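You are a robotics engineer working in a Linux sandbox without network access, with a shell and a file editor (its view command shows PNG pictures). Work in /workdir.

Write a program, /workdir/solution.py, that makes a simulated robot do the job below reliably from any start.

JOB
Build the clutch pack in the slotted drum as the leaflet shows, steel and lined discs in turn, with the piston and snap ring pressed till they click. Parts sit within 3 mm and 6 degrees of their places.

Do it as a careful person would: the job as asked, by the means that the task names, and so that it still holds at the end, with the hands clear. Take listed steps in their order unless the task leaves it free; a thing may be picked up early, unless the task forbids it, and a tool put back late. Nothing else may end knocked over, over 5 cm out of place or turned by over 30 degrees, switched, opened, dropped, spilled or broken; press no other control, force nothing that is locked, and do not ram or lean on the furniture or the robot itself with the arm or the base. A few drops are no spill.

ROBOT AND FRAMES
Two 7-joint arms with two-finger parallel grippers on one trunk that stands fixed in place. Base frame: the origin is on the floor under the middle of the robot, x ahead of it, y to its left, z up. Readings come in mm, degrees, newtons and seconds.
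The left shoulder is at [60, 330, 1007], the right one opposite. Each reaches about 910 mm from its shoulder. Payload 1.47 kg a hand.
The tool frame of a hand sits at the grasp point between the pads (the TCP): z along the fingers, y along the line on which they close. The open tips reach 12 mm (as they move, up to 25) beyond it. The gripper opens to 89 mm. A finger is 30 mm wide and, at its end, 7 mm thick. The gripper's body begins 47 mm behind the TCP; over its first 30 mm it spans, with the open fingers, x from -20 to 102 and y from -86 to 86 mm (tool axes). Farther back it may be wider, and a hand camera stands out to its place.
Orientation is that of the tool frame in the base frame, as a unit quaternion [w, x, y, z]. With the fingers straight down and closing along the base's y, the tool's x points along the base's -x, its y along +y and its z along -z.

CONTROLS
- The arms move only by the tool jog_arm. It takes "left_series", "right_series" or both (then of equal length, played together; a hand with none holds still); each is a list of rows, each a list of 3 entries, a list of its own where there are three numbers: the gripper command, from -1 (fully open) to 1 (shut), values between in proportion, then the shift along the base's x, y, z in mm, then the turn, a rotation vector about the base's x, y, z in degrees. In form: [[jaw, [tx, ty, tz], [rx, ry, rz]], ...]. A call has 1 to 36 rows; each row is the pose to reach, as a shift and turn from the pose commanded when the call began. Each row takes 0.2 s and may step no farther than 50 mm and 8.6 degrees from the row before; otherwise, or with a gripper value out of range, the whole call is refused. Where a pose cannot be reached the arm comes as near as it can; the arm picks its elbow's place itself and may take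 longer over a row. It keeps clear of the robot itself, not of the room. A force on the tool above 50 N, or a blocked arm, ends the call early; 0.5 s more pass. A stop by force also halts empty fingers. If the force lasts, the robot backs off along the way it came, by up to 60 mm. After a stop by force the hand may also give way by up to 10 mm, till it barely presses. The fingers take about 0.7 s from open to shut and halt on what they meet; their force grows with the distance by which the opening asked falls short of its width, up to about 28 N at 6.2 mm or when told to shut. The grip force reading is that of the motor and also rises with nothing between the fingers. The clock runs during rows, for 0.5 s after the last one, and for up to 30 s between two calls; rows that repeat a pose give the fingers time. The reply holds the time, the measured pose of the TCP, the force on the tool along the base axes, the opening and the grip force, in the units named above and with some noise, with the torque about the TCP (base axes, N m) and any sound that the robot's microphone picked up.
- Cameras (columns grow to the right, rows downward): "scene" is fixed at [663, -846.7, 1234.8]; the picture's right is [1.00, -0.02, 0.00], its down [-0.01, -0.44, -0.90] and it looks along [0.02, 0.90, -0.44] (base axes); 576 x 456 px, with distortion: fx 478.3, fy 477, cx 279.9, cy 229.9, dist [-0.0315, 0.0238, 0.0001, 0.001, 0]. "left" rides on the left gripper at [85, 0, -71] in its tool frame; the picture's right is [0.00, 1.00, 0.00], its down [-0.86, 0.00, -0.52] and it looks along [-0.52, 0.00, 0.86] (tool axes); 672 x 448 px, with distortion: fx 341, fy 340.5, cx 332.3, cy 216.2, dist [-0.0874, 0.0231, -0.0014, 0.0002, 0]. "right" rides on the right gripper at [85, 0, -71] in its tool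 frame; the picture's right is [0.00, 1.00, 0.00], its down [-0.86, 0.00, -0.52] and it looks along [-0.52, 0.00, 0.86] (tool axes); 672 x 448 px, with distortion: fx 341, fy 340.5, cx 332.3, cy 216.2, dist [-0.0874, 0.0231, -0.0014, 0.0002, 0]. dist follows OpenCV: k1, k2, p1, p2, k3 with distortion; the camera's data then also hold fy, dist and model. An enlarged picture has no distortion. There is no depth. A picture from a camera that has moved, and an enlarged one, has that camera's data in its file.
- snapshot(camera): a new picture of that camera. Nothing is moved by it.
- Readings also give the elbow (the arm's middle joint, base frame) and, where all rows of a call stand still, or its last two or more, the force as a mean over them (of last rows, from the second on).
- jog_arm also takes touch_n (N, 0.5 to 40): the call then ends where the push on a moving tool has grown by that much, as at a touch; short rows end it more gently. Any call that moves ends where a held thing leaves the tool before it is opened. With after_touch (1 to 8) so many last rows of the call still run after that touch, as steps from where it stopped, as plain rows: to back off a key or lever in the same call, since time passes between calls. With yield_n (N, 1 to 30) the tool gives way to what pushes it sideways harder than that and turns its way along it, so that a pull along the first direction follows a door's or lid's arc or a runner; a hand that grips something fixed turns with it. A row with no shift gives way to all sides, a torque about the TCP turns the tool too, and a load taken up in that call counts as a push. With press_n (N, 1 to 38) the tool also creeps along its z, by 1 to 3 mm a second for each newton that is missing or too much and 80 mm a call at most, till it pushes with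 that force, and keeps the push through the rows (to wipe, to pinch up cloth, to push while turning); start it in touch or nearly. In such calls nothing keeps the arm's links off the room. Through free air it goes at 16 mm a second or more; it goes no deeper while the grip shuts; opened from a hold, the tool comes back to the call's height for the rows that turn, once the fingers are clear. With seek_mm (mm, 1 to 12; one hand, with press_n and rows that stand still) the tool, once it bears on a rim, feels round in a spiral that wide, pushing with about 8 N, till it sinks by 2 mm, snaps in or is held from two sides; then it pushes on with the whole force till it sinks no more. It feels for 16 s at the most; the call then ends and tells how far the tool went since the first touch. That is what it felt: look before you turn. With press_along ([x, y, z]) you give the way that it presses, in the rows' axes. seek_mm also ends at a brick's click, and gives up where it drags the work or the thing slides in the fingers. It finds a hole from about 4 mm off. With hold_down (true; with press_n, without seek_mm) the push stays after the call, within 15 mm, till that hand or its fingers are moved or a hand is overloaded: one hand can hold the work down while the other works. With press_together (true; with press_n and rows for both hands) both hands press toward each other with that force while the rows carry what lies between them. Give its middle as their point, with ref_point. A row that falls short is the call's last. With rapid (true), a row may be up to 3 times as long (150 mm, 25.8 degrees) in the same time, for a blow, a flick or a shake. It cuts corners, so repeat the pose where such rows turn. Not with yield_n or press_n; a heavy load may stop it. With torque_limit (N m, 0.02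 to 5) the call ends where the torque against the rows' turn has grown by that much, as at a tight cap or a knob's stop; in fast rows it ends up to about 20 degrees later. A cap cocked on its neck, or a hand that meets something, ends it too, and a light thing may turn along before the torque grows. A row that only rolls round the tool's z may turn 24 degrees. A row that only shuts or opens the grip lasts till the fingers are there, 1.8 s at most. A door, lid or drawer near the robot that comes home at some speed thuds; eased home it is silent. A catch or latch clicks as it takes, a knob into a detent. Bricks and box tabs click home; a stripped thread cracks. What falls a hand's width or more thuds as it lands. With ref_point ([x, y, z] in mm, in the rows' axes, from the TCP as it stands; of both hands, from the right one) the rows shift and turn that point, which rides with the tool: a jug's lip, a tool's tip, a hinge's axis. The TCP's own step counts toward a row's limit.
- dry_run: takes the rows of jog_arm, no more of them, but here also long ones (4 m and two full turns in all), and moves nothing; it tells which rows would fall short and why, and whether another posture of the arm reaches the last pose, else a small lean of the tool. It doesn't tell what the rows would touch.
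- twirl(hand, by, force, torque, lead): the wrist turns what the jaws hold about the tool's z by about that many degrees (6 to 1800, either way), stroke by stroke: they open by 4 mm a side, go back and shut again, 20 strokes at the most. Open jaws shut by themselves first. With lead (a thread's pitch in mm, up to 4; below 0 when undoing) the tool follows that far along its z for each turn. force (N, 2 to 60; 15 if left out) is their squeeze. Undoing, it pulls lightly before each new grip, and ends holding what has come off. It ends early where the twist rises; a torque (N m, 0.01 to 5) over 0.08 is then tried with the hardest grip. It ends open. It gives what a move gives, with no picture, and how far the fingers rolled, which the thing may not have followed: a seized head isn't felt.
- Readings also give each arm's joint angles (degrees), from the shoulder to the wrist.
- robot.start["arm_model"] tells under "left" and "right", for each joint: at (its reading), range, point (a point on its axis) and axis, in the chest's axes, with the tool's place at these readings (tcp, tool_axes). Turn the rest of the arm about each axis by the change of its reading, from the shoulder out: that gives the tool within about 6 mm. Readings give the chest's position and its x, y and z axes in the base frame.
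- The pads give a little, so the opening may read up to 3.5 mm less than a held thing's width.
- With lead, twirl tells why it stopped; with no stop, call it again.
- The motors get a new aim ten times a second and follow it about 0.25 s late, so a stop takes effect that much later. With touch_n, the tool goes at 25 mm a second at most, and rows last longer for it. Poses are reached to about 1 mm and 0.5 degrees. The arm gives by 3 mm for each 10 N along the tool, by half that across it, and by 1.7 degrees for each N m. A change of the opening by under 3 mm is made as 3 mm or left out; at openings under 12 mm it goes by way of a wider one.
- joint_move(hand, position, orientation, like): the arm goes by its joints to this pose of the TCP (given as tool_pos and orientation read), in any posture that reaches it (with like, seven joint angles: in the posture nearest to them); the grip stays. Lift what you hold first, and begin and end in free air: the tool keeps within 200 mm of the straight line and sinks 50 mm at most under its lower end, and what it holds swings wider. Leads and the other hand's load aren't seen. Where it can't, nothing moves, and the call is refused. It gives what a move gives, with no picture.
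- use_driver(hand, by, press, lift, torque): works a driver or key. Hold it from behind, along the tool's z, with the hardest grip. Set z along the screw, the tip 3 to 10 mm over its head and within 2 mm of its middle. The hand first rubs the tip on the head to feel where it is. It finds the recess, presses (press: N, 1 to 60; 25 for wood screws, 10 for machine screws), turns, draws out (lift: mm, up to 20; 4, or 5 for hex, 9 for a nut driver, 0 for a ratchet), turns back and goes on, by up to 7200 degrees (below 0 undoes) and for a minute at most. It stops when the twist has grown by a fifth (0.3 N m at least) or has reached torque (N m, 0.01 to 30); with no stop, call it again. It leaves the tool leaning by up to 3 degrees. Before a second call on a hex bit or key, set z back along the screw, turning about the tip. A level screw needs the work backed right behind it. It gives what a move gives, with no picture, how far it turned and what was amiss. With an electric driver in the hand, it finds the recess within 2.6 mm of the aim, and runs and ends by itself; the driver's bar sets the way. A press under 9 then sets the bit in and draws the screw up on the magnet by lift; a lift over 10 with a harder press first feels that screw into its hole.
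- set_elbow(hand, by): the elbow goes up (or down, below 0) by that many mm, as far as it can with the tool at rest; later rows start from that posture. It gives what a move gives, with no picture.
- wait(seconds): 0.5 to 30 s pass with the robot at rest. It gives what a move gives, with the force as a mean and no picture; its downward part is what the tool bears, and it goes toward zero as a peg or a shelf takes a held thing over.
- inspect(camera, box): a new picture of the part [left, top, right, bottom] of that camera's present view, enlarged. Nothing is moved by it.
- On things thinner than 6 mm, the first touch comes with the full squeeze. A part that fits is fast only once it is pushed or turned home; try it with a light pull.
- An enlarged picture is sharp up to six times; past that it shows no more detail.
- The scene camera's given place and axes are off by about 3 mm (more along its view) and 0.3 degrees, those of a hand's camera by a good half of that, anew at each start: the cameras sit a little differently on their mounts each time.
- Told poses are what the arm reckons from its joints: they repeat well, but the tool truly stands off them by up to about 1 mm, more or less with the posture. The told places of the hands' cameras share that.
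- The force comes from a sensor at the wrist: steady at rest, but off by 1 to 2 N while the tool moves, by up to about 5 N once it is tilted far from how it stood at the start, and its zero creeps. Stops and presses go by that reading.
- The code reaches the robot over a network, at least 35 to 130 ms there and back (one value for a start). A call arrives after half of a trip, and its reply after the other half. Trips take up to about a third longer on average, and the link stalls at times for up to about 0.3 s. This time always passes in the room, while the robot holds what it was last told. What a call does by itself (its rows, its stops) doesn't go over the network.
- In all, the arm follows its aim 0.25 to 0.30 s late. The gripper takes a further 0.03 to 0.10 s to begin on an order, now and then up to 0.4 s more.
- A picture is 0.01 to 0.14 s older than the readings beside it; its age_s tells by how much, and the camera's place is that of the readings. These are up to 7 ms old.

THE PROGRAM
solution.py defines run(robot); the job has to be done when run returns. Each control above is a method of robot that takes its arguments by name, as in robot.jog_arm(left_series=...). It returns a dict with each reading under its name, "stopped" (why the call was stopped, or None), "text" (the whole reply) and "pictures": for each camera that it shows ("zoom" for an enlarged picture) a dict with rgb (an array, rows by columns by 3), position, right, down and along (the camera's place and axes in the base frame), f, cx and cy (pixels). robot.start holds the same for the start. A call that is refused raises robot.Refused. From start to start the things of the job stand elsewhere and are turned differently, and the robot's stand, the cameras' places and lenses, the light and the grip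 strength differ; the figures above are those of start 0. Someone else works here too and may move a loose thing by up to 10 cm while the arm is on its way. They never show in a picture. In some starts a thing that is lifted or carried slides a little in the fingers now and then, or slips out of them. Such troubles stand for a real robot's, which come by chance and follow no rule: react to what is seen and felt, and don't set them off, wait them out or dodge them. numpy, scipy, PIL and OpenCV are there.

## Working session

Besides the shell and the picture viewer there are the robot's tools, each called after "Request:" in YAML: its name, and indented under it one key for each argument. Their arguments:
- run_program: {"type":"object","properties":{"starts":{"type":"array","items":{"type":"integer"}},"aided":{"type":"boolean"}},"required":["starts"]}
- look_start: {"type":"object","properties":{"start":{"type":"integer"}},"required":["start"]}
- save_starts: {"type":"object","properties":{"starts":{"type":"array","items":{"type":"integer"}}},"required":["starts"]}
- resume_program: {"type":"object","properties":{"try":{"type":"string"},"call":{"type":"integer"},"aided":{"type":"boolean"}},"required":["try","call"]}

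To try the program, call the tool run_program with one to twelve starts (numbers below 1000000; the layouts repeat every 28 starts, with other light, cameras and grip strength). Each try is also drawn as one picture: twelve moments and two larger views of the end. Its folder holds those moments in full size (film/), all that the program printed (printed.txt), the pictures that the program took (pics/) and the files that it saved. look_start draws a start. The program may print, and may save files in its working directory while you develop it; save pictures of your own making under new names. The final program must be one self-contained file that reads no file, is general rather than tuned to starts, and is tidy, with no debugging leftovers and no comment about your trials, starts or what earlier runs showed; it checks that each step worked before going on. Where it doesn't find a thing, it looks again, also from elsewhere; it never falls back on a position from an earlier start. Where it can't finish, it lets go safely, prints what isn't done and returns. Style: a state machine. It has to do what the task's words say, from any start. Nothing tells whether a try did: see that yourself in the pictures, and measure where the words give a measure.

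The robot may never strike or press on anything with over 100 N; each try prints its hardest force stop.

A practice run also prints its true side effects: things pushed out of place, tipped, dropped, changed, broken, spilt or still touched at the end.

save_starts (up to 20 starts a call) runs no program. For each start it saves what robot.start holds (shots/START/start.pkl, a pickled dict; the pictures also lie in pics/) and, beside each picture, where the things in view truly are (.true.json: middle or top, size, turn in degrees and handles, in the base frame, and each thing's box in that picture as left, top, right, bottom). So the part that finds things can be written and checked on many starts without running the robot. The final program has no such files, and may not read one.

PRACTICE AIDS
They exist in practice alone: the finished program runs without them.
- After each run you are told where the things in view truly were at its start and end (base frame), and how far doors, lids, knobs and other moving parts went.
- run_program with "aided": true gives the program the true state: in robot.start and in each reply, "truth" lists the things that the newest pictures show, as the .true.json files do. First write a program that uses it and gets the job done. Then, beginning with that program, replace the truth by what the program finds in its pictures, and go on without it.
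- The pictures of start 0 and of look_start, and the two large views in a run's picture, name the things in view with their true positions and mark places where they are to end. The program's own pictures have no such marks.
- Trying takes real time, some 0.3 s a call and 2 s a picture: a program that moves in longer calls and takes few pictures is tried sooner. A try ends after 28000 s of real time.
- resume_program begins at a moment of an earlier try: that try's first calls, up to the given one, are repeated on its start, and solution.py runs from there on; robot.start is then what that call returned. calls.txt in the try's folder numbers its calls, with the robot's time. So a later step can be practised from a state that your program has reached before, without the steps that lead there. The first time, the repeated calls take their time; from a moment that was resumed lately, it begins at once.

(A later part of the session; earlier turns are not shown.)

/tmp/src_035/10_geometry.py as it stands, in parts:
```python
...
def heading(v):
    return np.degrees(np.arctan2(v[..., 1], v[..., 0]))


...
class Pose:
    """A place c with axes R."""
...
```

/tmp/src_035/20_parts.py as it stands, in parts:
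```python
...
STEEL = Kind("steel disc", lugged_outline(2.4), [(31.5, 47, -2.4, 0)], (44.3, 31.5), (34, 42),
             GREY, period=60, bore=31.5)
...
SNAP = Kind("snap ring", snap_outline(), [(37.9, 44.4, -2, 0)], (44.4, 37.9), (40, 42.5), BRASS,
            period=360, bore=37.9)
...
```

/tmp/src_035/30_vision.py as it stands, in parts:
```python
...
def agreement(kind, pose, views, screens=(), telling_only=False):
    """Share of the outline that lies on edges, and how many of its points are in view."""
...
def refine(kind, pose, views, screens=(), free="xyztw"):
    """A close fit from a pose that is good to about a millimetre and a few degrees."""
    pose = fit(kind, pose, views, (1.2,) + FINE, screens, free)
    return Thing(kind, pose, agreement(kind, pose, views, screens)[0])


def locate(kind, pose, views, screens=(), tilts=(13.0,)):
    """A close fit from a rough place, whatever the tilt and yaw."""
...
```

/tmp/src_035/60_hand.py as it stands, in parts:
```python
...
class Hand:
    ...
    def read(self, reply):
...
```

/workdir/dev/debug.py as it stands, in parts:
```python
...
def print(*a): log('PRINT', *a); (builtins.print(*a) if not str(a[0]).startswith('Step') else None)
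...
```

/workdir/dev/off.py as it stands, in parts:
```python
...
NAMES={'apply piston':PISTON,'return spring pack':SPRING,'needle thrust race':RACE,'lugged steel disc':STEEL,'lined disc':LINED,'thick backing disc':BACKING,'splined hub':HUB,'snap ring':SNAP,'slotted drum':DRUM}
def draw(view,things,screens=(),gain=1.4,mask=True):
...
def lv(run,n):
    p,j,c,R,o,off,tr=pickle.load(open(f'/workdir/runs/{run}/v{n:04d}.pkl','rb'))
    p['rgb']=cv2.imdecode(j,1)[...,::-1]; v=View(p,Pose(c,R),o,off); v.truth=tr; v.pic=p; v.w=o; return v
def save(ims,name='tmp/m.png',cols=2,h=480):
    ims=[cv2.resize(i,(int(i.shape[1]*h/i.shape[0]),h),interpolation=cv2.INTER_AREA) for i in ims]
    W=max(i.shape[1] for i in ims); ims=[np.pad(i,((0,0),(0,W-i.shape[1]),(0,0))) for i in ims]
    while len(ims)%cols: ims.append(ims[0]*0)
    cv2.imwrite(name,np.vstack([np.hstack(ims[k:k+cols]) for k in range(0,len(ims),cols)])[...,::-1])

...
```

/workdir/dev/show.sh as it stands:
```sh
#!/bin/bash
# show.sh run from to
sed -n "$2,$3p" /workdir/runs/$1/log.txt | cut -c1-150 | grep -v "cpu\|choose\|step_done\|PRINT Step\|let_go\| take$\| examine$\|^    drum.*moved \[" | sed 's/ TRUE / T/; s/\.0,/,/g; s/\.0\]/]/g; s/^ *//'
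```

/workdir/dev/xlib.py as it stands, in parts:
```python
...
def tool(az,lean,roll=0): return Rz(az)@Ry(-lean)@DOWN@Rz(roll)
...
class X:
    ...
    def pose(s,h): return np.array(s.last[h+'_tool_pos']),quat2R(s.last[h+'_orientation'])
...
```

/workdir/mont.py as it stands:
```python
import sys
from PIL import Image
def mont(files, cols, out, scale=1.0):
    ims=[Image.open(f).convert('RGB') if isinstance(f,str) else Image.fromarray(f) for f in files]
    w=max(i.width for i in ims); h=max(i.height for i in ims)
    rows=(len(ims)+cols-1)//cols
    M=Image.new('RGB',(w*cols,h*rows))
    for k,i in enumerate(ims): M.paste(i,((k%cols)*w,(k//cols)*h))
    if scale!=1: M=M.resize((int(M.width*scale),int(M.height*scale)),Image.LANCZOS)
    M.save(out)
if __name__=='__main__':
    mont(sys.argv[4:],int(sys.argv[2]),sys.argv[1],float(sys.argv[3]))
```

Request:
run_program:
  starts: [1,2,3,5,7,8,9,10,11,12,13]
  aided: true

```text
start 1: the program ran to its end; ended at 916 s after 675 calls; force stops 0; side effects: none; picture: runs/036_start1/film.png
truly, at the start (base frame, mm): return spring pack middle [590.0, 88.0, 766.0], turned -90.0 degrees; needle thrust race middle [590.0, 8.0, 764.0], turned -90.0 degrees; lugged steel disc middle [620.0, 200.0, 763.0], turned -57.0 degrees; lined disc middle [627.0, -90.0, 763.0], turned -91.0 degrees; lugged steel disc middle [765.0, 186.0, 763.0], turned -62.0 degrees; lined disc middle [753.0, -119.0, 763.0], turned -93.0 degrees; lugged steel disc middle [619.0, 330.0, 770.0], turned -55.0 degrees; lined disc middle [619.0, -204.0, 763.0], turned -88.0 degrees; lugged steel disc middle [755.0, 330.0, 763.0], turned -62.0 degrees; lined disc middle [753.0, -240.0, 763.0], turned -96.0 degrees; thick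 backing disc middle [602.0, 477.0, 762.0], turned -58.0 degrees; splined hub middle [750.0, -393.0, 778.0], turned 28.0 degrees; apply piston middle [576.0, 328.0, 770.0], turned 151.0 degrees; snap ring middle [617.0, -322.0, 760.0], turned -91.0 degrees; slotted drum middle [745.0, 50.0, 791.0], turned -90.0 degrees
truly, at the end (base frame, mm): return spring pack middle [745.0, 50.0, 789.0], turned -92.0 degrees; needle thrust race middle [746.0, 50.0, 796.0], turned -38.0 degrees; lugged steel disc middle [745.0, 50.0, 803.0], turned -92.0 degrees; lined disc middle [745.0, 50.0, 805.0], turned -94.0 degrees; lugged steel disc middle [745.0, 50.0, 798.0], turned -93.0 degrees; lined disc middle [745.0, 50.0, 801.0], turned -94.0 degrees; lugged steel disc middle [745.0, 50.0, 813.0], turned -93.0 degrees; lined disc middle [745.0, 50.0, 810.0], turned -94.0 degrees; lugged steel disc middle [745.0, 50.0, 808.0], turned -93.0 degrees; lined disc middle [745.0, 50.0, 815.0], turned -94.0 degrees; thick backing disc middle [745.0, 50.0, 818.0], turned -33.0 degrees; splined hub middle [745.0, 50.0, 814.0], turned 56.0 degrees; apply piston middle [745.0, 50.0, 788.0], turned 119.0 degrees; snap ring middle [745.0, 50.0, 822.0], turned -93.0 degrees

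start 2: the program ran to its end; ended at 820 s after 595 calls; force stops 0; side effects: none; picture: runs/036_start2/film.png
truly, at the start (base frame, mm): return spring pack middle [585.0, -20.0, 766.0], turned -93.0 degrees; needle thrust race middle [590.0, -92.0, 764.0], turned -90.0 degrees; lugged steel disc middle [620.0, 100.0, 763.0], turned -57.0 degrees; lined disc middle [617.0, -204.0, 763.0], turned -87.0 degrees; lugged steel disc middle [769.0, 87.0, 763.0], turned -64.0 degrees; lined disc middle [759.0, -211.0, 763.0], turned -96.0 degrees; lugged steel disc middle [620.0, 230.0, 763.0], turned -54.0 degrees; lined disc middle [619.0, -339.0, 763.0], turned -87.0 degrees; lugged steel disc middle [755.0, 230.0, 763.0], turned -62.0 degrees; lined disc middle [756.0, -329.0, 763.0], turned -92.0 degrees; thick backing disc middle [619.0, 374.0, 764.0], turned -73.0 degrees; splined hub middle [646.0, -438.0, 781.0], turned 179.0 degrees; apply piston middle [733.0, 304.0, 772.0], turned -41.0 degrees; snap ring middle [620.0, -460.0, 763.0], turned -90.0 degrees; slotted drum middle [745.0, -50.0, 791.0], turned -90.0 degrees
truly, at the end (base frame, mm): return spring pack middle [744.0, -50.0, 789.0], turned -92.0 degrees; lugged steel disc middle [745.0, -50.0, 803.0], turned -90.0 degrees; lined disc middle [745.0, -51.0, 805.0], turned -90.0 degrees; lugged steel disc middle [745.0, -50.0, 798.0], turned -90.0 degrees; lined disc middle [746.0, -51.0, 801.0], turned -90.0 degrees; lugged steel disc middle [745.0, -50.0, 813.0], turned -90.0 degrees; lined disc middle [745.0, -50.0, 815.0], turned -60.0 degrees; lugged steel disc middle [745.0, -50.0, 808.0], turned -90.0 degrees; lined disc middle [745.0, -50.0, 810.0], turned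 -90.0 degrees; thick backing disc middle [745.0, -50.0, 818.0], turned -90.0 degrees; splined hub middle [745.0, -51.0, 814.0], turned -149.0 degrees; apply piston middle [745.0, -50.0, 788.0], turned -81.0 degrees; snap ring middle [745.0, -50.0, 822.0], turned -90.0 degrees

start 3: the program ran to its end; ended at 916 s after 671 calls; force stops 0; side effects: none; picture: runs/036_start3/film.png
truly, at the start (base frame, mm): return spring pack middle [583.0, -12.0, 766.0], turned -91.0 degrees; needle thrust race middle [590.0, -92.0, 764.0], turned -90.0 degrees; lugged steel disc middle [620.0, 100.0, 763.0], turned -57.0 degrees; lined disc middle [620.0, -192.0, 763.0], turned -89.0 degrees; lugged steel disc middle [756.0, 86.0, 763.0], turned -64.0 degrees; lined disc middle [751.0, -218.0, 763.0], turned -95.0 degrees; lugged steel disc middle [620.0, 230.0, 763.0], turned -54.0 degrees; lined disc middle [620.0, -330.0, 763.0], turned -84.0 degrees; lugged steel disc middle [755.0, 230.0, 763.0], turned -62.0 degrees; lined disc middle [755.0, -330.0, 763.0], turned -92.0 degrees; thick backing disc middle [619.0, 359.0, 764.0], turned -60.0 degrees; splined hub middle [691.0, -425.0, 770.0], turned -113.0 degrees; apply piston middle [708.0, 385.0, 769.0], turned 135.0 degrees; snap ring middle [617.0, -444.0, 763.0], turned -89.0 degrees; slotted drum middle [745.0, -50.0, 791.0], turned -90.0 degrees
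truly, at the end (base frame, mm): return spring pack middle [745.0, -50.0, 789.0], turned -87.0 degrees; needle thrust race middle [745.0, -51.0, 796.0], turned -147.0 degrees; lugged steel disc middle [745.0, -50.0, 803.0], turned -89.0 degrees; lined disc middle [745.0, -50.0, 805.0], turned -87.0 degrees; lugged steel disc middle [745.0, -50.0, 798.0], turned -89.0 degrees; lined disc middle [745.0, -50.0, 801.0], turned -87.0 degrees; lugged steel disc middle [745.0, -50.0, 813.0], turned -89.0 degrees; lined disc middle [745.0, -50.0, 815.0], turned -57.0 degrees; lugged steel disc middle [745.0, -50.0, 808.0], turned -89.0 degrees; lined disc middle [745.0, -50.0, 810.0], turned -87.0 degrees; thick backing disc middle [745.0, -51.0, 818.0], turned -89.0 degrees; splined hub middle [745.0, -50.0, 814.0], turned -87.0 degrees; apply piston middle [745.0, -50.0, 788.0], turned 105.0 degrees; snap ring middle [745.0, -50.0, 822.0], turned -91.0 degrees

start 5: the program ran to its end; ended at 1401 s after 960 calls; force stops 0; side effects: none; picture: runs/036_start5/film.png
truly, at the start (base frame, mm): return spring pack middle [590.0, 36.0, 766.0], turned -94.0 degrees; needle thrust race middle [590.0, -42.0, 764.0], turned -90.0 degrees; lugged steel disc middle [620.0, 150.0, 763.0], turned -57.0 degrees; lined disc middle [624.0, -160.0, 763.0], turned -92.0 degrees; lugged steel disc middle [773.0, 131.0, 761.0], turned -61.0 degrees; lined disc middle [755.0, -150.0, 763.0], turned -95.0 degrees; lugged steel disc middle [618.0, 279.0, 763.0], turned -53.0 degrees; lined disc middle [619.0, -272.0, 763.0], turned -90.0 degrees; lugged steel disc middle [755.0, 280.0, 763.0], turned -62.0 degrees; lined disc middle [750.0, -313.0, 762.0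], turned -99.0 degrees; thick backing disc middle [621.0, 426.0, 764.0], turned -60.0 degrees; splined hub middle [625.0, -471.0, 775.0], turned -111.0 degrees; apply piston middle [630.0, 271.0, 773.0], turned -159.0 degrees; snap ring middle [622.0, -423.0, 773.0], turned -90.0 degrees; slotted drum middle [745.0, 0.0, 791.0], turned -90.0 degrees
truly, at the end (base frame, mm): return spring pack middle [745.0, -1.0, 789.0], turned -98.0 degrees; needle thrust race middle [745.0, 0.0, 796.0], turned -34.0 degrees; lugged steel disc middle [745.0, 0.0, 803.0], turned -91.0 degrees; lined disc middle [745.0, 0.0, 805.0], turned -90.0 degrees; lugged steel disc middle [745.0, -1.0, 798.0], turned -30.0 degrees; lined disc middle [745.0, 0.0, 801.0], turned -90.0 degrees; lugged steel disc middle [745.0, -1.0, 813.0], turned -90.0 degrees; lined disc middle [745.0, 0.0, 810.0], turned -90.0 degrees; lugged steel disc middle [745.0, -1.0, 808.0], turned -90.0 degrees; lined disc middle [745.0, 0.0, 815.0], turned -90.0 degrees; thick backing disc middle [745.0, 0.0, 818.0], turned -90.0 degrees; splined hub middle [745.0, 0.0, 814.0], turned -89.0 degrees; apply piston middle [745.0, 0.0, 788.0], turned -178.0 degrees; snap ring middle [622.0, -414.0, 763.0], turned -90.0 degrees
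Not done: snap ring.

start 7: the program ran to its end; ended at 926 s after 665 calls; force stops 0; side effects: none; picture: runs/036_start7/film.png
truly, at the start (base frame, mm): return spring pack middle [595.0, -14.0, 766.0], turned -87.0 degrees; needle thrust race middle [590.0, -92.0, 764.0], turned -90.0 degrees; lugged steel disc middle [620.0, 100.0, 763.0], turned -58.0 degrees; lined disc middle [620.0, -200.0, 763.0], turned -87.0 degrees; lugged steel disc middle [755.0, 100.0, 763.0], turned -65.0 degrees; lined disc middle [758.0, -203.0, 763.0], turned -98.0 degrees; lugged steel disc middle [620.0, 230.0, 763.0], turned -54.0 degrees; lined disc middle [625.0, -339.0, 763.0], turned -84.0 degrees; lugged steel disc middle [755.0, 230.0, 763.0], turned -62.0 degrees; lined disc middle [755.0, -330.0, 763.0], turned -87.0 degrees; thick backing disc middle [636.0, 380.0, 763.0], turned -63.0 degrees; splined hub middle [691.0, -267.0, 770.0], turned 134.0 degrees; apply piston middle [588.0, 112.0, 773.0], turned 26.0 degrees; snap ring middle [620.0, -454.0, 763.0], turned -97.0 degrees
truly, at the end (base frame, mm): return spring pack middle [744.0, -50.0, 789.0], turned -86.0 degrees; needle thrust race middle [745.0, -51.0, 796.0], turned -149.0 degrees; lugged steel disc middle [744.0, -51.0, 813.0], turned -90.0 degrees; lined disc middle [744.0, -51.0, 805.0], turned -90.0 degrees; lugged steel disc middle [744.0, -51.0, 798.0], turned -90.0 degrees; lined disc middle [744.0, -51.0, 801.0], turned -90.0 degrees; lugged steel disc middle [744.0, -51.0, 808.0], turned -90.0 degrees; lined disc middle [744.0, -51.0, 815.0], turned -60.0 degrees; lugged steel disc middle [744.0, -51.0, 803.0], turned -90.0 degrees; lined disc middle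 [744.0, -51.0, 810.0], turned -60.0 degrees; thick backing disc middle [744.0, -51.0, 818.0], turned -90.0 degrees; splined hub middle [745.0, -51.0, 814.0], turned 149.0 degrees; apply piston middle [745.0, -51.0, 788.0], turned 16.0 degrees; snap ring middle [745.0, -50.0, 822.0], turned -91.0 degrees

start 8: the program ran to its end; ended at 1065 s after 699 calls; force stops 0; side effects: none; picture: runs/036_start8/film.png
truly, at the start (base frame, mm): return spring pack middle [598.0, -129.0, 765.0], turned -91.0 degrees; needle thrust race middle [590.0, -192.0, 764.0], turned -90.0 degrees; lugged steel disc middle [607.0, 3.0, 763.0], turned -52.0 degrees; lined disc middle [620.0, -300.0, 763.0], turned -87.0 degrees; lugged steel disc middle [773.0, -19.0, 761.0], turned -68.0 degrees; lined disc middle [729.0, -319.0, 762.0], turned -95.0 degrees; lugged steel disc middle [620.0, 130.0, 763.0], turned -54.0 degrees; lined disc middle [620.0, -430.0, 763.0], turned -84.0 degrees; lugged steel disc middle [754.0, 130.0, 763.0], turned -62.0 degrees; lined disc middle [757.0, -437.0, 763.0], turned -92.0 degrees; thick backing disc middle [636.0, 274.0, 762.0], turned -65.0 degrees; splined hub middle [710.0, -323.0, 777.0], turned 9.0 degrees; apply piston middle [766.0, 153.0, 773.0], turned 91.0 degrees; snap ring middle [620.0, -557.0, 763.0], turned -92.0 degrees
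truly, at the end (base frame, mm): return spring pack middle [745.0, -150.0, 789.0], turned -89.0 degrees; needle thrust race middle [745.0, -150.0, 796.0], turned -148.0 degrees; lugged steel disc middle [745.0, -150.0, 803.0], turned -30.0 degrees; lined disc middle [745.0, -150.0, 801.0], turned -90.0 degrees; lugged steel disc middle [745.0, -150.0, 798.0], turned -31.0 degrees; lined disc middle [745.0, -150.0, 815.0], turned 0.0 degrees; lugged steel disc middle [745.0, -150.0, 813.0], turned -90.0 degrees; lined disc middle [745.0, -150.0, 810.0], turned -60.0 degrees; lugged steel disc middle [746.0, -150.0, 808.0], turned -90.0 degrees; lined disc middle [745.0, -150.0, 805.0], turned -60.0 degrees; thick backing disc middle [745.0, -151.0, 818.0], turned -90.0 degrees; splined hub middle [745.0, -150.0, 814.0], turned 30.0 degrees; apply piston middle [745.0, -150.0, 788.0], turned 61.0 degrees; snap ring middle [745.0, -150.0, 822.0], turned -90.0 degrees; slotted drum middle [745.0, -150.0, 791.0], turned -90.0 degrees

start 9: the program ran to its end; ended at 1262 s after 732 calls; force stops 0; side effects: none; picture: runs/036_start9/film.png
truly, at the start (base frame, mm): return spring pack middle [590.0, -21.0, 766.0], turned -90.0 degrees; needle thrust race middle [590.0, -92.0, 764.0], turned -90.0 degrees; lugged steel disc middle [603.0, 101.0, 763.0], turned -57.0 degrees; lined disc middle [620.0, -200.0, 763.0], turned -87.0 degrees; lugged steel disc middle [745.0, 124.0, 762.0], turned -82.0 degrees; lined disc middle [757.0, -210.0, 763.0], turned -101.0 degrees; lugged steel disc middle [620.0, 230.0, 763.0], turned -54.0 degrees; lined disc middle [628.0, -336.0, 763.0], turned -83.0 degrees; lugged steel disc middle [767.0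, 273.0, 764.0], turned -61.0 degrees; lined disc middle [747.0, -327.0, 763.0], turned -89.0 degrees; thick backing disc middle [620.0, 360.0, 764.0], turned -60.0 degrees; splined hub middle [760.0, -459.0, 778.0], turned 18.0 degrees; apply piston middle [857.0, 282.0, 762.0], turned -160.0 degrees; snap ring middle [622.0, -458.0, 763.0], turned -93.0 degrees
truly, at the end (base frame, mm): return spring pack middle [745.0, -51.0, 789.0], turned -89.0 degrees; needle thrust race middle [745.0, -50.0, 796.0], turned -148.0 degrees; lugged steel disc middle [745.0, -51.0, 803.0], turned -90.0 degrees; lined disc middle [746.0, -51.0, 805.0], turned -90.0 degrees; lugged steel disc middle [746.0, -50.0, 798.0], turned -90.0 degrees; lined disc middle [746.0, -51.0, 801.0], turned -90.0 degrees; lugged steel disc middle [745.0, -50.0, 808.0], turned -90.0 degrees; lined disc middle [628.0, -336.0, 763.0], turned -83.0 degrees; lugged steel disc middle [766.0, 272.0, 761.0], turned -60.0 degrees; lined disc middle [745.0, -52.0, 810.0], turned -60.0 degrees; thick backing disc middle [620.0, 360.0, 764.0], turned -60.0 degrees; splined hub middle [760.0, -459.0, 778.0], turned 18.0 degrees; apply piston middle [745.0, -50.0, 788.0], turned 171.0 degrees; snap ring middle [622.0, -458.0, 763.0], turned -93.0 degrees
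Not done: steel disc, lined disc, backing disc, hub, snap ring.

start 10: the program ran to its end; ended at 1397 s after 916 calls; force stops 0; side effects: none; picture: runs/036_start10/film.png
truly, at the start (base frame, mm): return spring pack middle [597.0, -16.0, 766.0], turned -93.0 degrees; needle thrust race middle [588.0, -88.0, 764.0], turned -89.0 degrees; lugged steel disc middle [620.0, 100.0, 763.0], turned -57.0 degrees; lined disc middle [616.0, -215.0, 763.0], turned -91.0 degrees; lugged steel disc middle [768.0, 84.0, 762.0], turned -67.0 degrees; lined disc middle [751.0, -196.0, 763.0], turned -92.0 degrees; lugged steel disc middle [620.0, 230.0, 763.0], turned -54.0 degrees; lined disc middle [617.0, -325.0, 763.0], turned -85.0 degrees; lugged steel disc middle [755.0, 230.0, 763.0], turned -62.0 degrees; lined disc middle [761.0, -332.0, 763.0], turned -101.0 degrees; thick backing disc middle [599.0, 362.0, 764.0], turned -60.0 degrees; splined hub middle [688.0, -343.0, 770.0], turned -36.0 degrees; apply piston middle [786.0, 315.0, 772.0], turned 91.0 degrees; snap ring middle [628.0, -476.0, 762.0], turned -90.0 degrees
truly, at the end (base frame, mm): return spring pack middle [745.0, -50.0, 789.0], turned -90.0 degrees; needle thrust race middle [745.0, -50.0, 796.0], turned -61.0 degrees; lugged steel disc middle [745.0, -51.0, 803.0], turned -89.0 degrees; lined disc middle [745.0, -50.0, 805.0], turned -88.0 degrees; lugged steel disc middle [745.0, -51.0, 798.0], turned -30.0 degrees; lined disc middle [746.0, -50.0, 801.0], turned -89.0 degrees; lugged steel disc middle [745.0, -50.0, 813.0], turned -89.0 degrees; lined disc middle [745.0, -50.0, 815.0], turned -59.0 degrees; lugged steel disc middle [745.0, -51.0,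 808.0], turned -89.0 degrees; lined disc middle [745.0, -50.0, 810.0], turned -89.0 degrees; thick backing disc middle [745.0, -50.0, 818.0], turned -149.0 degrees; splined hub middle [745.0, -50.0, 814.0], turned 1.0 degrees; apply piston middle [745.0, -50.0, 788.0], turned 62.0 degrees; snap ring middle [628.0, -476.0, 762.0], turned -90.0 degrees
Not done: snap ring.

start 11: the program ran to its end; ended at 1368 s after 903 calls; force stops 0; side effects: none; picture: runs/036_start11/film.png
truly, at the start (base frame, mm): return spring pack middle [593.0, -18.0, 766.0], turned -88.0 degrees; needle thrust race middle [589.0, -86.0, 764.0], turned -88.0 degrees; lugged steel disc middle [620.0, 100.0, 763.0], turned -57.0 degrees; lined disc middle [627.0, -215.0, 763.0], turned -84.0 degrees; lugged steel disc middle [755.0, 98.0, 763.0], turned -67.0 degrees; lined disc middle [752.0, -199.0, 763.0], turned -88.0 degrees; lugged steel disc middle [620.0, 230.0, 763.0], turned -54.0 degrees; lined disc middle [619.0, -329.0, 763.0], turned -86.0 degrees; lugged steel disc middle [755.0, 230.0, 763.0], turned -62.0 degrees; lined disc middle [752.0, -326.0, 763.0], turned -94.0 degrees; thick backing disc middle [706.0, 368.0, 762.0], turned -54.0 degrees; splined hub middle [808.0, -395.0, 770.0], turned 118.0 degrees; apply piston middle [719.0, 171.0, 773.0], turned 169.0 degrees; snap ring middle [612.0, -437.0, 762.0], turned -92.0 degrees
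truly, at the end (base frame, mm): return spring pack middle [745.0, -50.0, 789.0], turned -89.0 degrees; needle thrust race middle [745.0, -49.0, 796.0], turned -147.0 degrees; lugged steel disc middle [745.0, -50.0, 798.0], turned -89.0 degrees; lined disc middle [746.0, -50.0, 805.0], turned -90.0 degrees; lugged steel disc middle [746.0, -50.0, 813.0], turned -90.0 degrees; lined disc middle [746.0, -50.0, 801.0], turned -90.0 degrees; lugged steel disc middle [746.0, -50.0, 808.0], turned -90.0 degrees; lined disc middle [746.0, -50.0, 815.0], turned -60.0 degrees; lugged steel disc middle [745.0, -50.0, 803.0], turned -90.0 degrees; lined disc middle [746.0, -50.0, 810.0], turned -90.0 degrees; thick backing disc middle [746.0, -50.0, 818.0], turned -90.0 degrees; splined hub middle [745.0, -50.0, 814.0], turned 150.0 degrees; apply piston middle [745.0, -50.0, 788.0], turned 150.0 degrees; snap ring middle [745.0, -49.0, 822.0], turned -91.0 degrees

start 12: the program ran to its end; ended at 947 s after 671 calls; force stops 0; side effects: none; picture: runs/036_start12/film.png
truly, at the start (base frame, mm): return spring pack middle [593.0, -28.0, 766.0], turned -94.0 degrees; needle thrust race middle [590.0, -92.0, 764.0], turned -90.0 degrees; lugged steel disc middle [620.0, 100.0, 763.0], turned -57.0 degrees; lined disc middle [619.0, -199.0, 773.0], turned -84.0 degrees; lugged steel disc middle [755.0, 100.0, 763.0], turned -65.0 degrees; lined disc middle [752.0, -189.0, 763.0], turned -93.0 degrees; lugged steel disc middle [618.0, 238.0, 763.0], turned -41.0 degrees; lined disc middle [617.0, -328.0, 763.0], turned -87.0 degrees; lugged steel disc middle [755.0, 230.0, 763.0], turned -62.0 degrees; lined disc middle [754.0, -311.0, 763.0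], turned -92.0 degrees; thick backing disc middle [604.0, 367.0, 764.0], turned -54.0 degrees; splined hub middle [571.0, -213.0, 775.0], turned -83.0 degrees; apply piston middle [590.0, 246.0, 773.0], turned -65.0 degrees; snap ring middle [673.0, -444.0, 760.0], turned -85.0 degrees
truly, at the end (base frame, mm): return spring pack middle [745.0, -50.0, 789.0], turned -94.0 degrees; needle thrust race middle [745.0, -50.0, 796.0], turned -148.0 degrees; lugged steel disc middle [745.0, -50.0, 803.0], turned -90.0 degrees; lined disc middle [745.0, -50.0, 815.0], turned -89.0 degrees; lugged steel disc middle [746.0, -50.0, 798.0], turned -90.0 degrees; lined disc middle [746.0, -50.0, 801.0], turned -89.0 degrees; lugged steel disc middle [745.0, -50.0, 813.0], turned -90.0 degrees; lined disc middle [745.0, -50.0, 810.0], turned -58.0 degrees; lugged steel disc middle [745.0, -50.0, 808.0], turned -89.0 degrees; lined disc middle [745.0, -50.0, 805.0], turned -89.0 degrees; thick backing disc middle [745.0, -50.0, 818.0], turned -90.0 degrees; splined hub middle [745.0, -50.0, 814.0], turned -59.0 degrees; apply piston middle [745.0, -50.0, 788.0], turned -86.0 degrees; snap ring middle [745.0, -50.0, 822.0], turned -91.0 degrees

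start 13: the program ran to its end; ended at 915 s after 657 calls; force stops 0; side effects: none; picture: runs/036_start13/film.png
truly, at the start (base frame, mm): return spring pack middle [590.0, -12.0, 766.0], turned -90.0 degrees; needle thrust race middle [590.0, -92.0, 764.0], turned -90.0 degrees; lugged steel disc middle [599.0, 99.0, 763.0], turned -61.0 degrees; lined disc middle [618.0, -207.0, 763.0], turned -81.0 degrees; lugged steel disc middle [764.0, 86.0, 763.0], turned -63.0 degrees; lined disc middle [759.0, -204.0, 763.0], turned -91.0 degrees; lugged steel disc middle [620.0, 230.0, 763.0], turned -54.0 degrees; lined disc middle [625.0, -318.0, 763.0], turned -93.0 degrees; lugged steel disc middle [755.0, 230.0, 763.0], turned -62.0 degrees; lined disc middle [755.0, -341.0, 763.0], turned -92.0 degrees; thick backing disc middle [603.0, 362.0, 764.0], turned -49.0 degrees; splined hub middle [759.0, -557.0, 766.0], turned 89.0 degrees; apply piston middle [754.0, 245.0, 773.0], turned -164.0 degrees; snap ring middle [624.0, -466.0, 763.0], turned -88.0 degrees; slotted drum middle [745.0, -50.0, 791.0], turned -90.0 degrees
truly, at the end (base frame, mm): return spring pack middle [746.0, -50.0, 789.0], turned -92.0 degrees; needle thrust race middle [745.0, -50.0, 796.0], turned -151.0 degrees; lugged steel disc middle [745.0, -50.0, 803.0], turned -93.0 degrees; lined disc middle [745.0, -50.0, 805.0], turned -64.0 degrees; lugged steel disc middle [745.0, -51.0, 798.0], turned -93.0 degrees; lined disc middle [745.0, -50.0, 801.0], turned -94.0 degrees; lugged steel disc middle [745.0, -50.0, 808.0], turned -93.0 degrees; lined disc middle [745.0, -50.0, 815.0], turned -94.0 degrees; lugged steel disc middle [745.0, -50.0, 813.0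], turned -93.0 degrees; lined disc middle [745.0, -50.0, 810.0], turned -94.0 degrees; thick backing disc middle [746.0, -50.0, 818.0], turned -92.0 degrees; splined hub middle [745.0, -50.0, 814.0], turned 116.0 degrees; apply piston middle [745.0, -50.0, 788.0], turned 173.0 degrees; snap ring middle [745.0, -50.0, 822.0], turned -94.0 degrees
```

```bash
cd /workdir; for s in 5 10 11; do n=$(grep -n "Step 13" runs/036_start$s/log.txt | cut -d: -f1); echo "== $s"; bash dev/show.sh 036_start$s $n $((n+48)) | cut -c1-150; done
```

```text
== 5
#587 t=787 survey
snap[-122,-421,-63]t1s0.82
snap r [ 622.5 -420.7  764.4] t1.0 y-90.3 s0.82 T[622, -421, 763] t0 y-90 err [0.5 0.3 0.4] r lean 21 depth 7 w58 cost 4.2 dir -1
#613 t=830 survey
snap[-122,-421,-63]t0s0.82
snap r [ 621.8 -420.9  765.8] t1.2 y-89.6 s0.82 T[622, -421, 763] t0 y-90 err [-0.2  0.1  1.8] r lean 27 depth 5 w60 cost 3.2 dir 31
#639 t=874 survey
snap[-122,-421,-63]t1s0.82
snap r [ 622.2 -421.3  765.2] t2.8 y-89.8 s0.82 T[622, -421, 763] t0 y-90 err [ 0.2 -0.3  1.2] r lean 30 depth 5 w60 cost 3.6 dir -31
#665 t=917 survey
snap[-122,-421,-63]t1s0.82
snap r [ 622.4 -420.6  765.6] t1.5 y-90.2 s0.82 T[622, -421, 763] t0 y-90 err [0.4 0.3 1.6] r lean 27 depth 5 w60 cost 3.2 dir 30
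#691 t=960 survey
snap[-122,-421,-62]t1s0.82
snap r [ 622.3 -420.5  765.3] t2.0 y-90.2 s0.82 T[622, -421, 763] t0 y-90 err [0.3 0.5 1.3] r lean 27 depth 5 w60 cost 3.3 dir 30
#717 t=1004 survey
snap[-122,-421,-62]t1s0.81
snap r [ 622.6 -420.7  764.7] t1.1 y-90.3 s0.81 T[622, -421, 763] t0 y-90 err [0.6 0.2 0.7] r lean 21 depth 7 w58 cost 3.8 dir -0
#743 r touch_n 622.1 -420.4 783.1 F 0.2 -0.8 -0.6 w 50.9 g 0.0 
#744 r 622.2 -420.6 782.3 F 0.4 -1.0 -0.7 w 65.5 g 0.0 
NOT HELD T[621, -416, 763] t0 y-90 err [ 1.8 -4.7 28.6]
#748 r 623.0 -420.9 784.9 F 0.5 -1.5 1.2 w 52.1 g 0.4 
snap r [ 622.2 -414.5  765.5] t1.4 y-90.4 s0.81 T[622, -414, 763] t0 y-90 err [ 0.2 -0.5  1.5] r lean 30 depth 5 w60 cost 3.6 dir 29
#757 t=1066 survey
snap[-123,-414,-63]t0s0.84
snap r [ 622.  -414.3  765.7] t1.5 y-90.4 s0.84 T[622, -414, 763] t0 y-90 err [ 0.  -0.3  1.7] r lean 30 depth 5 w60 cost 3.3 dir 29
#784 t=1112 survey
snap[-122,-414,-63]t0s0.84
snap r [ 621.9 -414.3  765. ] t1.9 y-90.1 s0.84 T[622, -414, 763] t0 y-90 err [-0.1 -0.3  1. ] r lean 30 depth 5 w60 cost 3.7 dir -31
== 10
snap r [ 628.3 -475.8  763.4] t8.4 y-90.1 s0.71 T[628, -476, 762] t9 y-90 err [0.2 0.3 0.4] r lean 0 depth 4 w55 cost 2.9 dir 0
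#595 t=837 survey
snap[-116,-425,-62]t8s0.72
snap r [ 628.1 -476.   763.4] t7.8 y-89.6 s0.72 T[628, -476, 762] t9 y-90 err [-0.   0.1  0.4] r lean 30 depth 3 w61 cost 10.7 dir 56
#617 t=874 survey
snap[-116,-425,-62]t7s0.71
snap r [ 628.2 -476.   763.5] t7.9 y-89.5 s0.71 T[628, -476, 762] t9 y-90 err [0.1 0.1 0.5] r lean 30 depth 3 w61 cost 10.7 dir 56
#639 t=911 survey
snap[-116,-425,-62]t7s0.73
snap r [ 628.  -476.   763.6] t7.8 y-89.5 s0.73 T[628, -476, 762] t9 y-90 err [-0.2  0.1  0.6] r lean 39 depth 4 w61 cost 8.9 dir 74
#662 t=950 survey
snap[-116,-425,-62]t7s0.71
snap r [ 628.1 -476.2  763.3] t7.5 y-89.3 s0.71 T[628, -476, 762] t9 y-90 err [ 0.  -0.1  0.3] r lean 39 depth 4 w61 cost 9.1 dir 75
#686 t=994 survey
snap[-116,-425,-62]t7s0.71
snap r [ 627.8 -475.9  763.3] t7.5 y-89.3 s0.71 T[628, -476, 762] t9 y-90 err [-0.3  0.2  0.3] r lean 30 depth 3 w61 cost 10.6 dir 56
#710 t=1037 survey
snap[-116,-425,-62]t8s0.73
snap r [ 628.1 -476.   763.4] t7.6 y-89.3 s0.73 T[628, -476, 762] t9 y-90 err [0.  0.1 0.4] r lean 39 depth 4 w61 cost 9.1 dir 75
#734 t=1079 survey
snap[-116,-425,-62]t7s0.72
snap r [ 628.2 -475.8  763.6] t7.7 y-89.5 s0.72 T[628, -476, 762] t9 y-90 err [0.1 0.3 0.6] r lean 39 depth 4 w61 cost 8.7 dir 75
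#758 t=1123 survey
snap[-117,-425,-62]t7s0.69
snap r [ 627.9 -476.   763.4] t7.8 y-89.5 s0.69 T[628, -476, 762] t9 y-90 err [-0.3  0.1  0.4] r lean 30 depth 3 w61 cost 10.6 dir 56
#782 t=1166 survey
snap[-116,-425,-62]t7s0.69
== 11
snap r [ 613.5 -438.1  764.6] t6.0 y-92.1 s0.67 T[612, -437, 762] t9 y-92 err [ 1.5 -1.1  1.6] r lean 24 depth 4 w60 cost 5.6 dir 31
#630 r touch_n 612.6 -435.0 786.1 F -1.1 0.2 -0.8 w 54.5 g 0.1 
#631 r 613.6 -435.5 785.8 F -1.0 0.6 -0.7 w 67.7 g 0.0 
NOT HELD T[614, -441, 762] t9 y-91 err [-0.8  2.8 29.6]
#635 r 612.9 -435.0 787.6 F -1.0 0.8 0.5 w 53.5 g 0.4 
snap r [ 613.5 -438.1  764.6] t6.0 y-92.1 s0.67 T[616, -443, 763] t10 y-91 err [-2.5  4.9  0.6] r lean 24 depth 4 w60 cost 5.6 dir 31
#638 t=936 survey
snap[-129,-393,-64]t8s0.58
snap r [ 617.1 -444.4  764.2] t8.9 y-91.5 s0.58 T[616, -443, 763] t10 y-91 err [ 1.2 -1.5  0.2] r lean 0 depth 2 w55 cost 6.9 dir -1
#662 r touch_n 614.3 -442.5 783.0 F -0.2 -0.1 0.3 w 48.5 g 0.1 
#663 r 614.4 -442.4 783.2 F -0.3 0.2 0.4 w 62.4 g 0.0 
held [0.1 1.3 2. ] [ 3.1 -0.7  0.3] s0.75 tilt 12.0 yaw -90.9 T[616, -443, 792] t12 y-91 err [ 1.9 -1.1  1. ]
#665 t=983 carry
held [0.1 0.9 1.8] [ 3.1 -1.   0.5] s0.72 tilt 0.7 yaw -89.6 T[754, -329, 843] t0 y-90 err [ 1.6 -0.7  1. ]
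drop 0.0 dir -0 to [ 756.1 -330.   782.6]
#667 t=987 lower
#670 r 755.5 -329.8 782.2 F -0.2 -0.1 0.2 w 49.9 g 0.1 
snap r [ 755.6 -330.   766. ] t0.4 y-90.7 s0.58 T[754, -329, 763] t0 y-90 err [ 1.6 -1.   2. ] r lean 39 depth 5 w61 cost 3.3 dir 29
#677 t=1006 survey
snap[10,-280,-64]t6s0.58
snap r [ 755.8 -329.8  766. ] t0.2 y-90.6 s0.58 T[754, -329, 763] t0 y-90 err [ 1.7 -0.9  2. ] r lean 39 depth 5 w61 cost 3.4 dir 29
#701 t=1046 survey
snap[10,-280,-62]t3s0.61
snap r [ 755.6 -330.   766. ] t0.5 y-90.6 s0.61 T[754, -329, 763] t0 y-90 err [ 1.6 -1.   2. ] r lean 39 depth 5 w61 cost 3.5 dir 30
#726 t=1089 survey
snap[10,-280,-64]t5s0.60
snap r [ 755.4 -330.2  765.9] t1.0 y-90.6 s0.60 T[754, -329, 763] t0 y-90 err [ 1.4 -1.2  1.9] r lean 39 depth 5 w61 cost 3.4 dir 29
#750 t=1128 survey
snap[10,-280,-64]t5s0.58
```

```bash
cd /workdir && s=9; n=$(grep -n "Step 9" runs/036_start$s/log.txt | cut -d: -f1); bash dev/show.sh 036_start$s $n $((n+45)) | cut -c1-150; grep -c "NOT HELD" runs/036_start*/log.txt
```

```text
steel  [766.4 272.  761. ] t6.2 y-0.3 s0.71 T[766, 272, 761] t7 y-60 err [ 0.4 -0.1 -1.2] l lean 24 depth 5 w47 cost 5.2 dir 80
#420 t=579 survey
snap[-123,-407,-63]t1s0.79 back[-124,410,-62]t0s0.74 stee[22,322,-65]t7s0.69 line[-117,-284,-63]t0s0.70 hub[16,-407,-31]t1s0.59
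steel  [766.3 272.2 761.1] t6.2 y-0.3 s0.69 T[766, 272, 761] t7 y-60 err [ 0.3  0.1 -1.1] l lean 24 depth 5 w47 cost 5.0 dir 80
#443 t=630 survey
snap[-122,-407,-63]t1s0.77 back[-124,410,-62]t0s0.73 line[-116,-284,-62]t0s0.71 stee[22,322,-65]t7s0.68 hub[16,-407,-31]t0s0.59
steel  [766.3 272.3 760.9] t6.1 y-0.3 s0.68 T[766, 272, 761] t7 y-60 err [ 0.3  0.2 -1.3] l lean 24 depth 5 w47 cost 5.3 dir 80
#466 t=682 survey
snap[-123,-407,-63]t1s0.78 back[-124,410,-62]t0s0.74 line[-117,-284,-62]t0s0.71 stee[22,322,-66]t6s0.68 hub[16,-407,-32]t1s0.60
steel  [766.3 272.1 760.8] t6.1 y-0.3 s0.68 T[766, 272, 761] t7 y-60 err [ 0.3 -0.  -1.4] l lean 24 depth 5 w47 cost 5.4 dir 80
#488 t=731 survey
back[-124,410,-62]t0s0.76 snap[-123,-407,-63]t2s0.76 line[-116,-284,-63]t1s0.70 stee[22,322,-65]t7s0.68 hub[16,-408,-31]t0s0.59
steel  [766.2 272.  761. ] t6.1 y-0.4 s0.68 T[766, 272, 761] t7 y-60 err [ 0.2 -0.1 -1.1] l lean 24 depth 5 w47 cost 5.0 dir 80
#511 t=783 survey
snap[-123,-407,-63]t0s0.79 back[-124,410,-62]t0s0.74 line[-117,-284,-63]t0s0.71 stee[22,322,-65]t6s0.68 hub[16,-407,-32]t1s0.59
steel  [766.2 272.3 761.1] t6.3 y-0.3 s0.68 T[766, 272, 761] t7 y-60 err [ 0.2  0.2 -1.1] l lean 24 depth 5 w47 cost 5.0 dir 80
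#533 t=832 survey
snap[-123,-407,-63]t1s0.81 back[-124,410,-62]t0s0.73 line[-116,-284,-62]t1s0.70 stee[22,322,-65]t7s0.68 hub[16,-407,-31]t1s0.60
steel  [766.5 272.1 760.6] t6.2 y-0.3 s0.68 T[766, 272, 761] t7 y-60 err [ 0.5  0.  -1.6] l lean 24 depth 5 w47 cost 5.6 dir 80
#556 t=883 survey
snap[-123,-407,-63]t1s0.79 back[-124,410,-62]t1s0.72 line[-116,-284,-63]t0s0.71 stee[22,322,-65]t6s0.69 hub[16,-407,-32]t0s0.59
steel  [766.3 272.2 761.2] t6.2 y-0.3 s0.69 T[766, 272, 761] t7 y-60 err [ 0.3  0.1 -1. ] l lean 27 depth 5 w47 cost 4.9 dir 80
runs/036_start1/log.txt:0
runs/036_start10/log.txt:0
runs/036_start11/log.txt:2
runs/036_start12/log.txt:0
runs/036_start13/log.txt:0
runs/036_start2/log.txt:0
runs/036_start3/log.txt:0
runs/036_start5/log.txt:1
runs/036_start7/log.txt:0
runs/036_start8/log.txt:0
runs/036_start9/log.txt:0
```

```bash
cd /workdir && ls runs/036_start5/v0[56]*.pkl | sed 's/.*\/v//;s/.pkl//' | tr '\n' ' '; echo; grep -n "examine" runs/036_start5/log.txt | tail -12 | head -4;  grep -n "examine" runs/036_start9/log.txt | tail -12 | head -3; ls runs/036_start9/v04[0-5]*.pkl | sed 's/.*\/v//;s/.pkl//' | tr '\n' ' '; echo;  ls runs/036_start10/v0[56]*.pkl | sed 's/.*\/v//;s/.pkl//' | tr '\n' ' '; echo; ls runs/036_start11/v06[6-9]*.pkl | sed 's/.*\/v//;s/.pkl//' | tr '\n' ' '
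```

```text
0502 0504 0509 0511 0523 0525 0528 0530 0535 0537 0585 0587 0589 0591 0593 0595 0598 0600 0602 0604 0607 0609 0611 0613 0615 0617 0619 0621 0624 0626 0628 0630 0633 0635 0637 0639 0641 0643 0645 0647 0650 0652 0654 0656 0659 0661 0663 0665 0667 0669 0671 0673 0676 0678 0680 0682 0685 0687 0689 0691 0693 0695 0697 0699 
379:#657 t=901 examine
384:#683 t=944 examine
389:#709 t=987 examine
394:#735 t=1031 examine
244:#462 t=660 examine
250:#484 t=710 examine
256:#507 t=762 examine
0412 0415 0418 0420 0422 0424 0426 0428 0431 0433 0435 0437 0441 0443 0445 0447 0449 0451 0455 0457 0459 
0501 0503 0508 0510 0585 0587 0589 0591 0593 0595 0597 0599 0601 0603 0606 0608 0610 0612 0615 0617 0619 0621 0623 0625 0628 0630 0632 0634 0637 0639 0641 0643 0645 0647 0650 0652 0654 0656 0660 0662 0666 0668 0670 0672 0675 0677 0679 0681 0684 0686 0690 0692 0694 0696 0699 
0660 0665 0667 0673 0675 0677 0679 0681 0683 0685 0688 0690 0692 0694 0697 0699 
```

```bash
cd /workdir && cat > tmp/a.py <<'E'
exec(open('/workdir/dev/off.py').read())
ims=[]
for run,ns,kind in (('036_start5',(607,609,611,613),SNAP),('036_start9',(412,415,418,420),STEEL),('036_start10',(589,591,593,595),SNAP),('036_start11',(673,675,677),SNAP)):
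    v0=lv(run,ns[0]); u=[u for u in v0.truth if NAMES.get(u['name']) is kind]; u=max(u,key=lambda u:u['centre'][1])
    t=locate(kind,Pose(np.array(u['centre'])+[0,0,1]),[v0])
    for n in ns:
        v=lv(run,n); t2=refine(kind,t.pose,[v0,v]); a=agreement(kind,t2.pose,[v]); print(run,n,t2.pose.c,round(t2.pose.tilt,1),round(t2.score,2),a, 'dir',round(heading(v.tool.R[:,0])), 'lean',round(np.degrees(np.arccos(-v.tool.R[2,2]))))
        ims.append(draw(v,[t2]))
save(ims,cols=4,h=340)
E
python3 tmp/a.py
```

```text
036_start5 607 [ 621.74 -420.62  765.37] 3.9 0.8 (0.7805896548078288, 236) dir -9 lean 22
036_start5 609 [ 622.15 -420.63  765.76] 1.2 0.7 (0.609055407786213, 182) dir -29 lean 34
036_start5 611 [ 622.52 -420.78  764.46] 1.1 0.66 (0.5787794457747123, 190) dir 30 lean 25
036_start5 613 [ 622.27 -420.73  765.27] 0.5 0.78 (0.7484880190685286, 190) dir -1 lean 21
036_start9 412 [766. 272. 762.] 0.0 0.0 (0.0, 0) dir 15 lean 19
036_start9 415 [766. 272. 762.] 0.0 0.0 (0.0, 0) dir 22 lean 22
036_start9 418 [766.32 271.89 760.4 ] 5.4 0.47 (0.46757358331718707, 272) dir -5 lean 22
036_start9 420 [765.05 273.01 762.38] 6.6 0.47 (0.4685571514776634, 208) dir 80 lean 18
036_start10 589 [ 627.98 -475.95  763.48] 7.6 0.77 (0.7561084805073125, 236) dir -14 lean 22
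036_start10 591 [ 628.63 -475.82  762.47] 9.8 0.58 (0.609785808794288, 214) dir 1 lean 5
036_start10 593 [ 628.39 -475.75  763.47] 8.5 0.65 (0.5375148835040108, 195) dir -58 lean 22
036_start10 595 [ 628.41 -475.89  762.72] 9.5 0.58 (0.5611734900331733, 219) dir 0 lean 8
036_start11 673 [ 754.93 -329.99  766.19] 4.1 0.81 (0.790890937446849, 236) dir 0 lean 22
036_start11 675 [ 755.62 -329.92  765.99] 0.7 0.77 (0.7363958393393325, 194) dir 0 lean 24
036_start11 677 [ 755.92 -330.27  766.52] 3.8 0.58 (0.3354296243511538, 157) dir 29 lean 39
```

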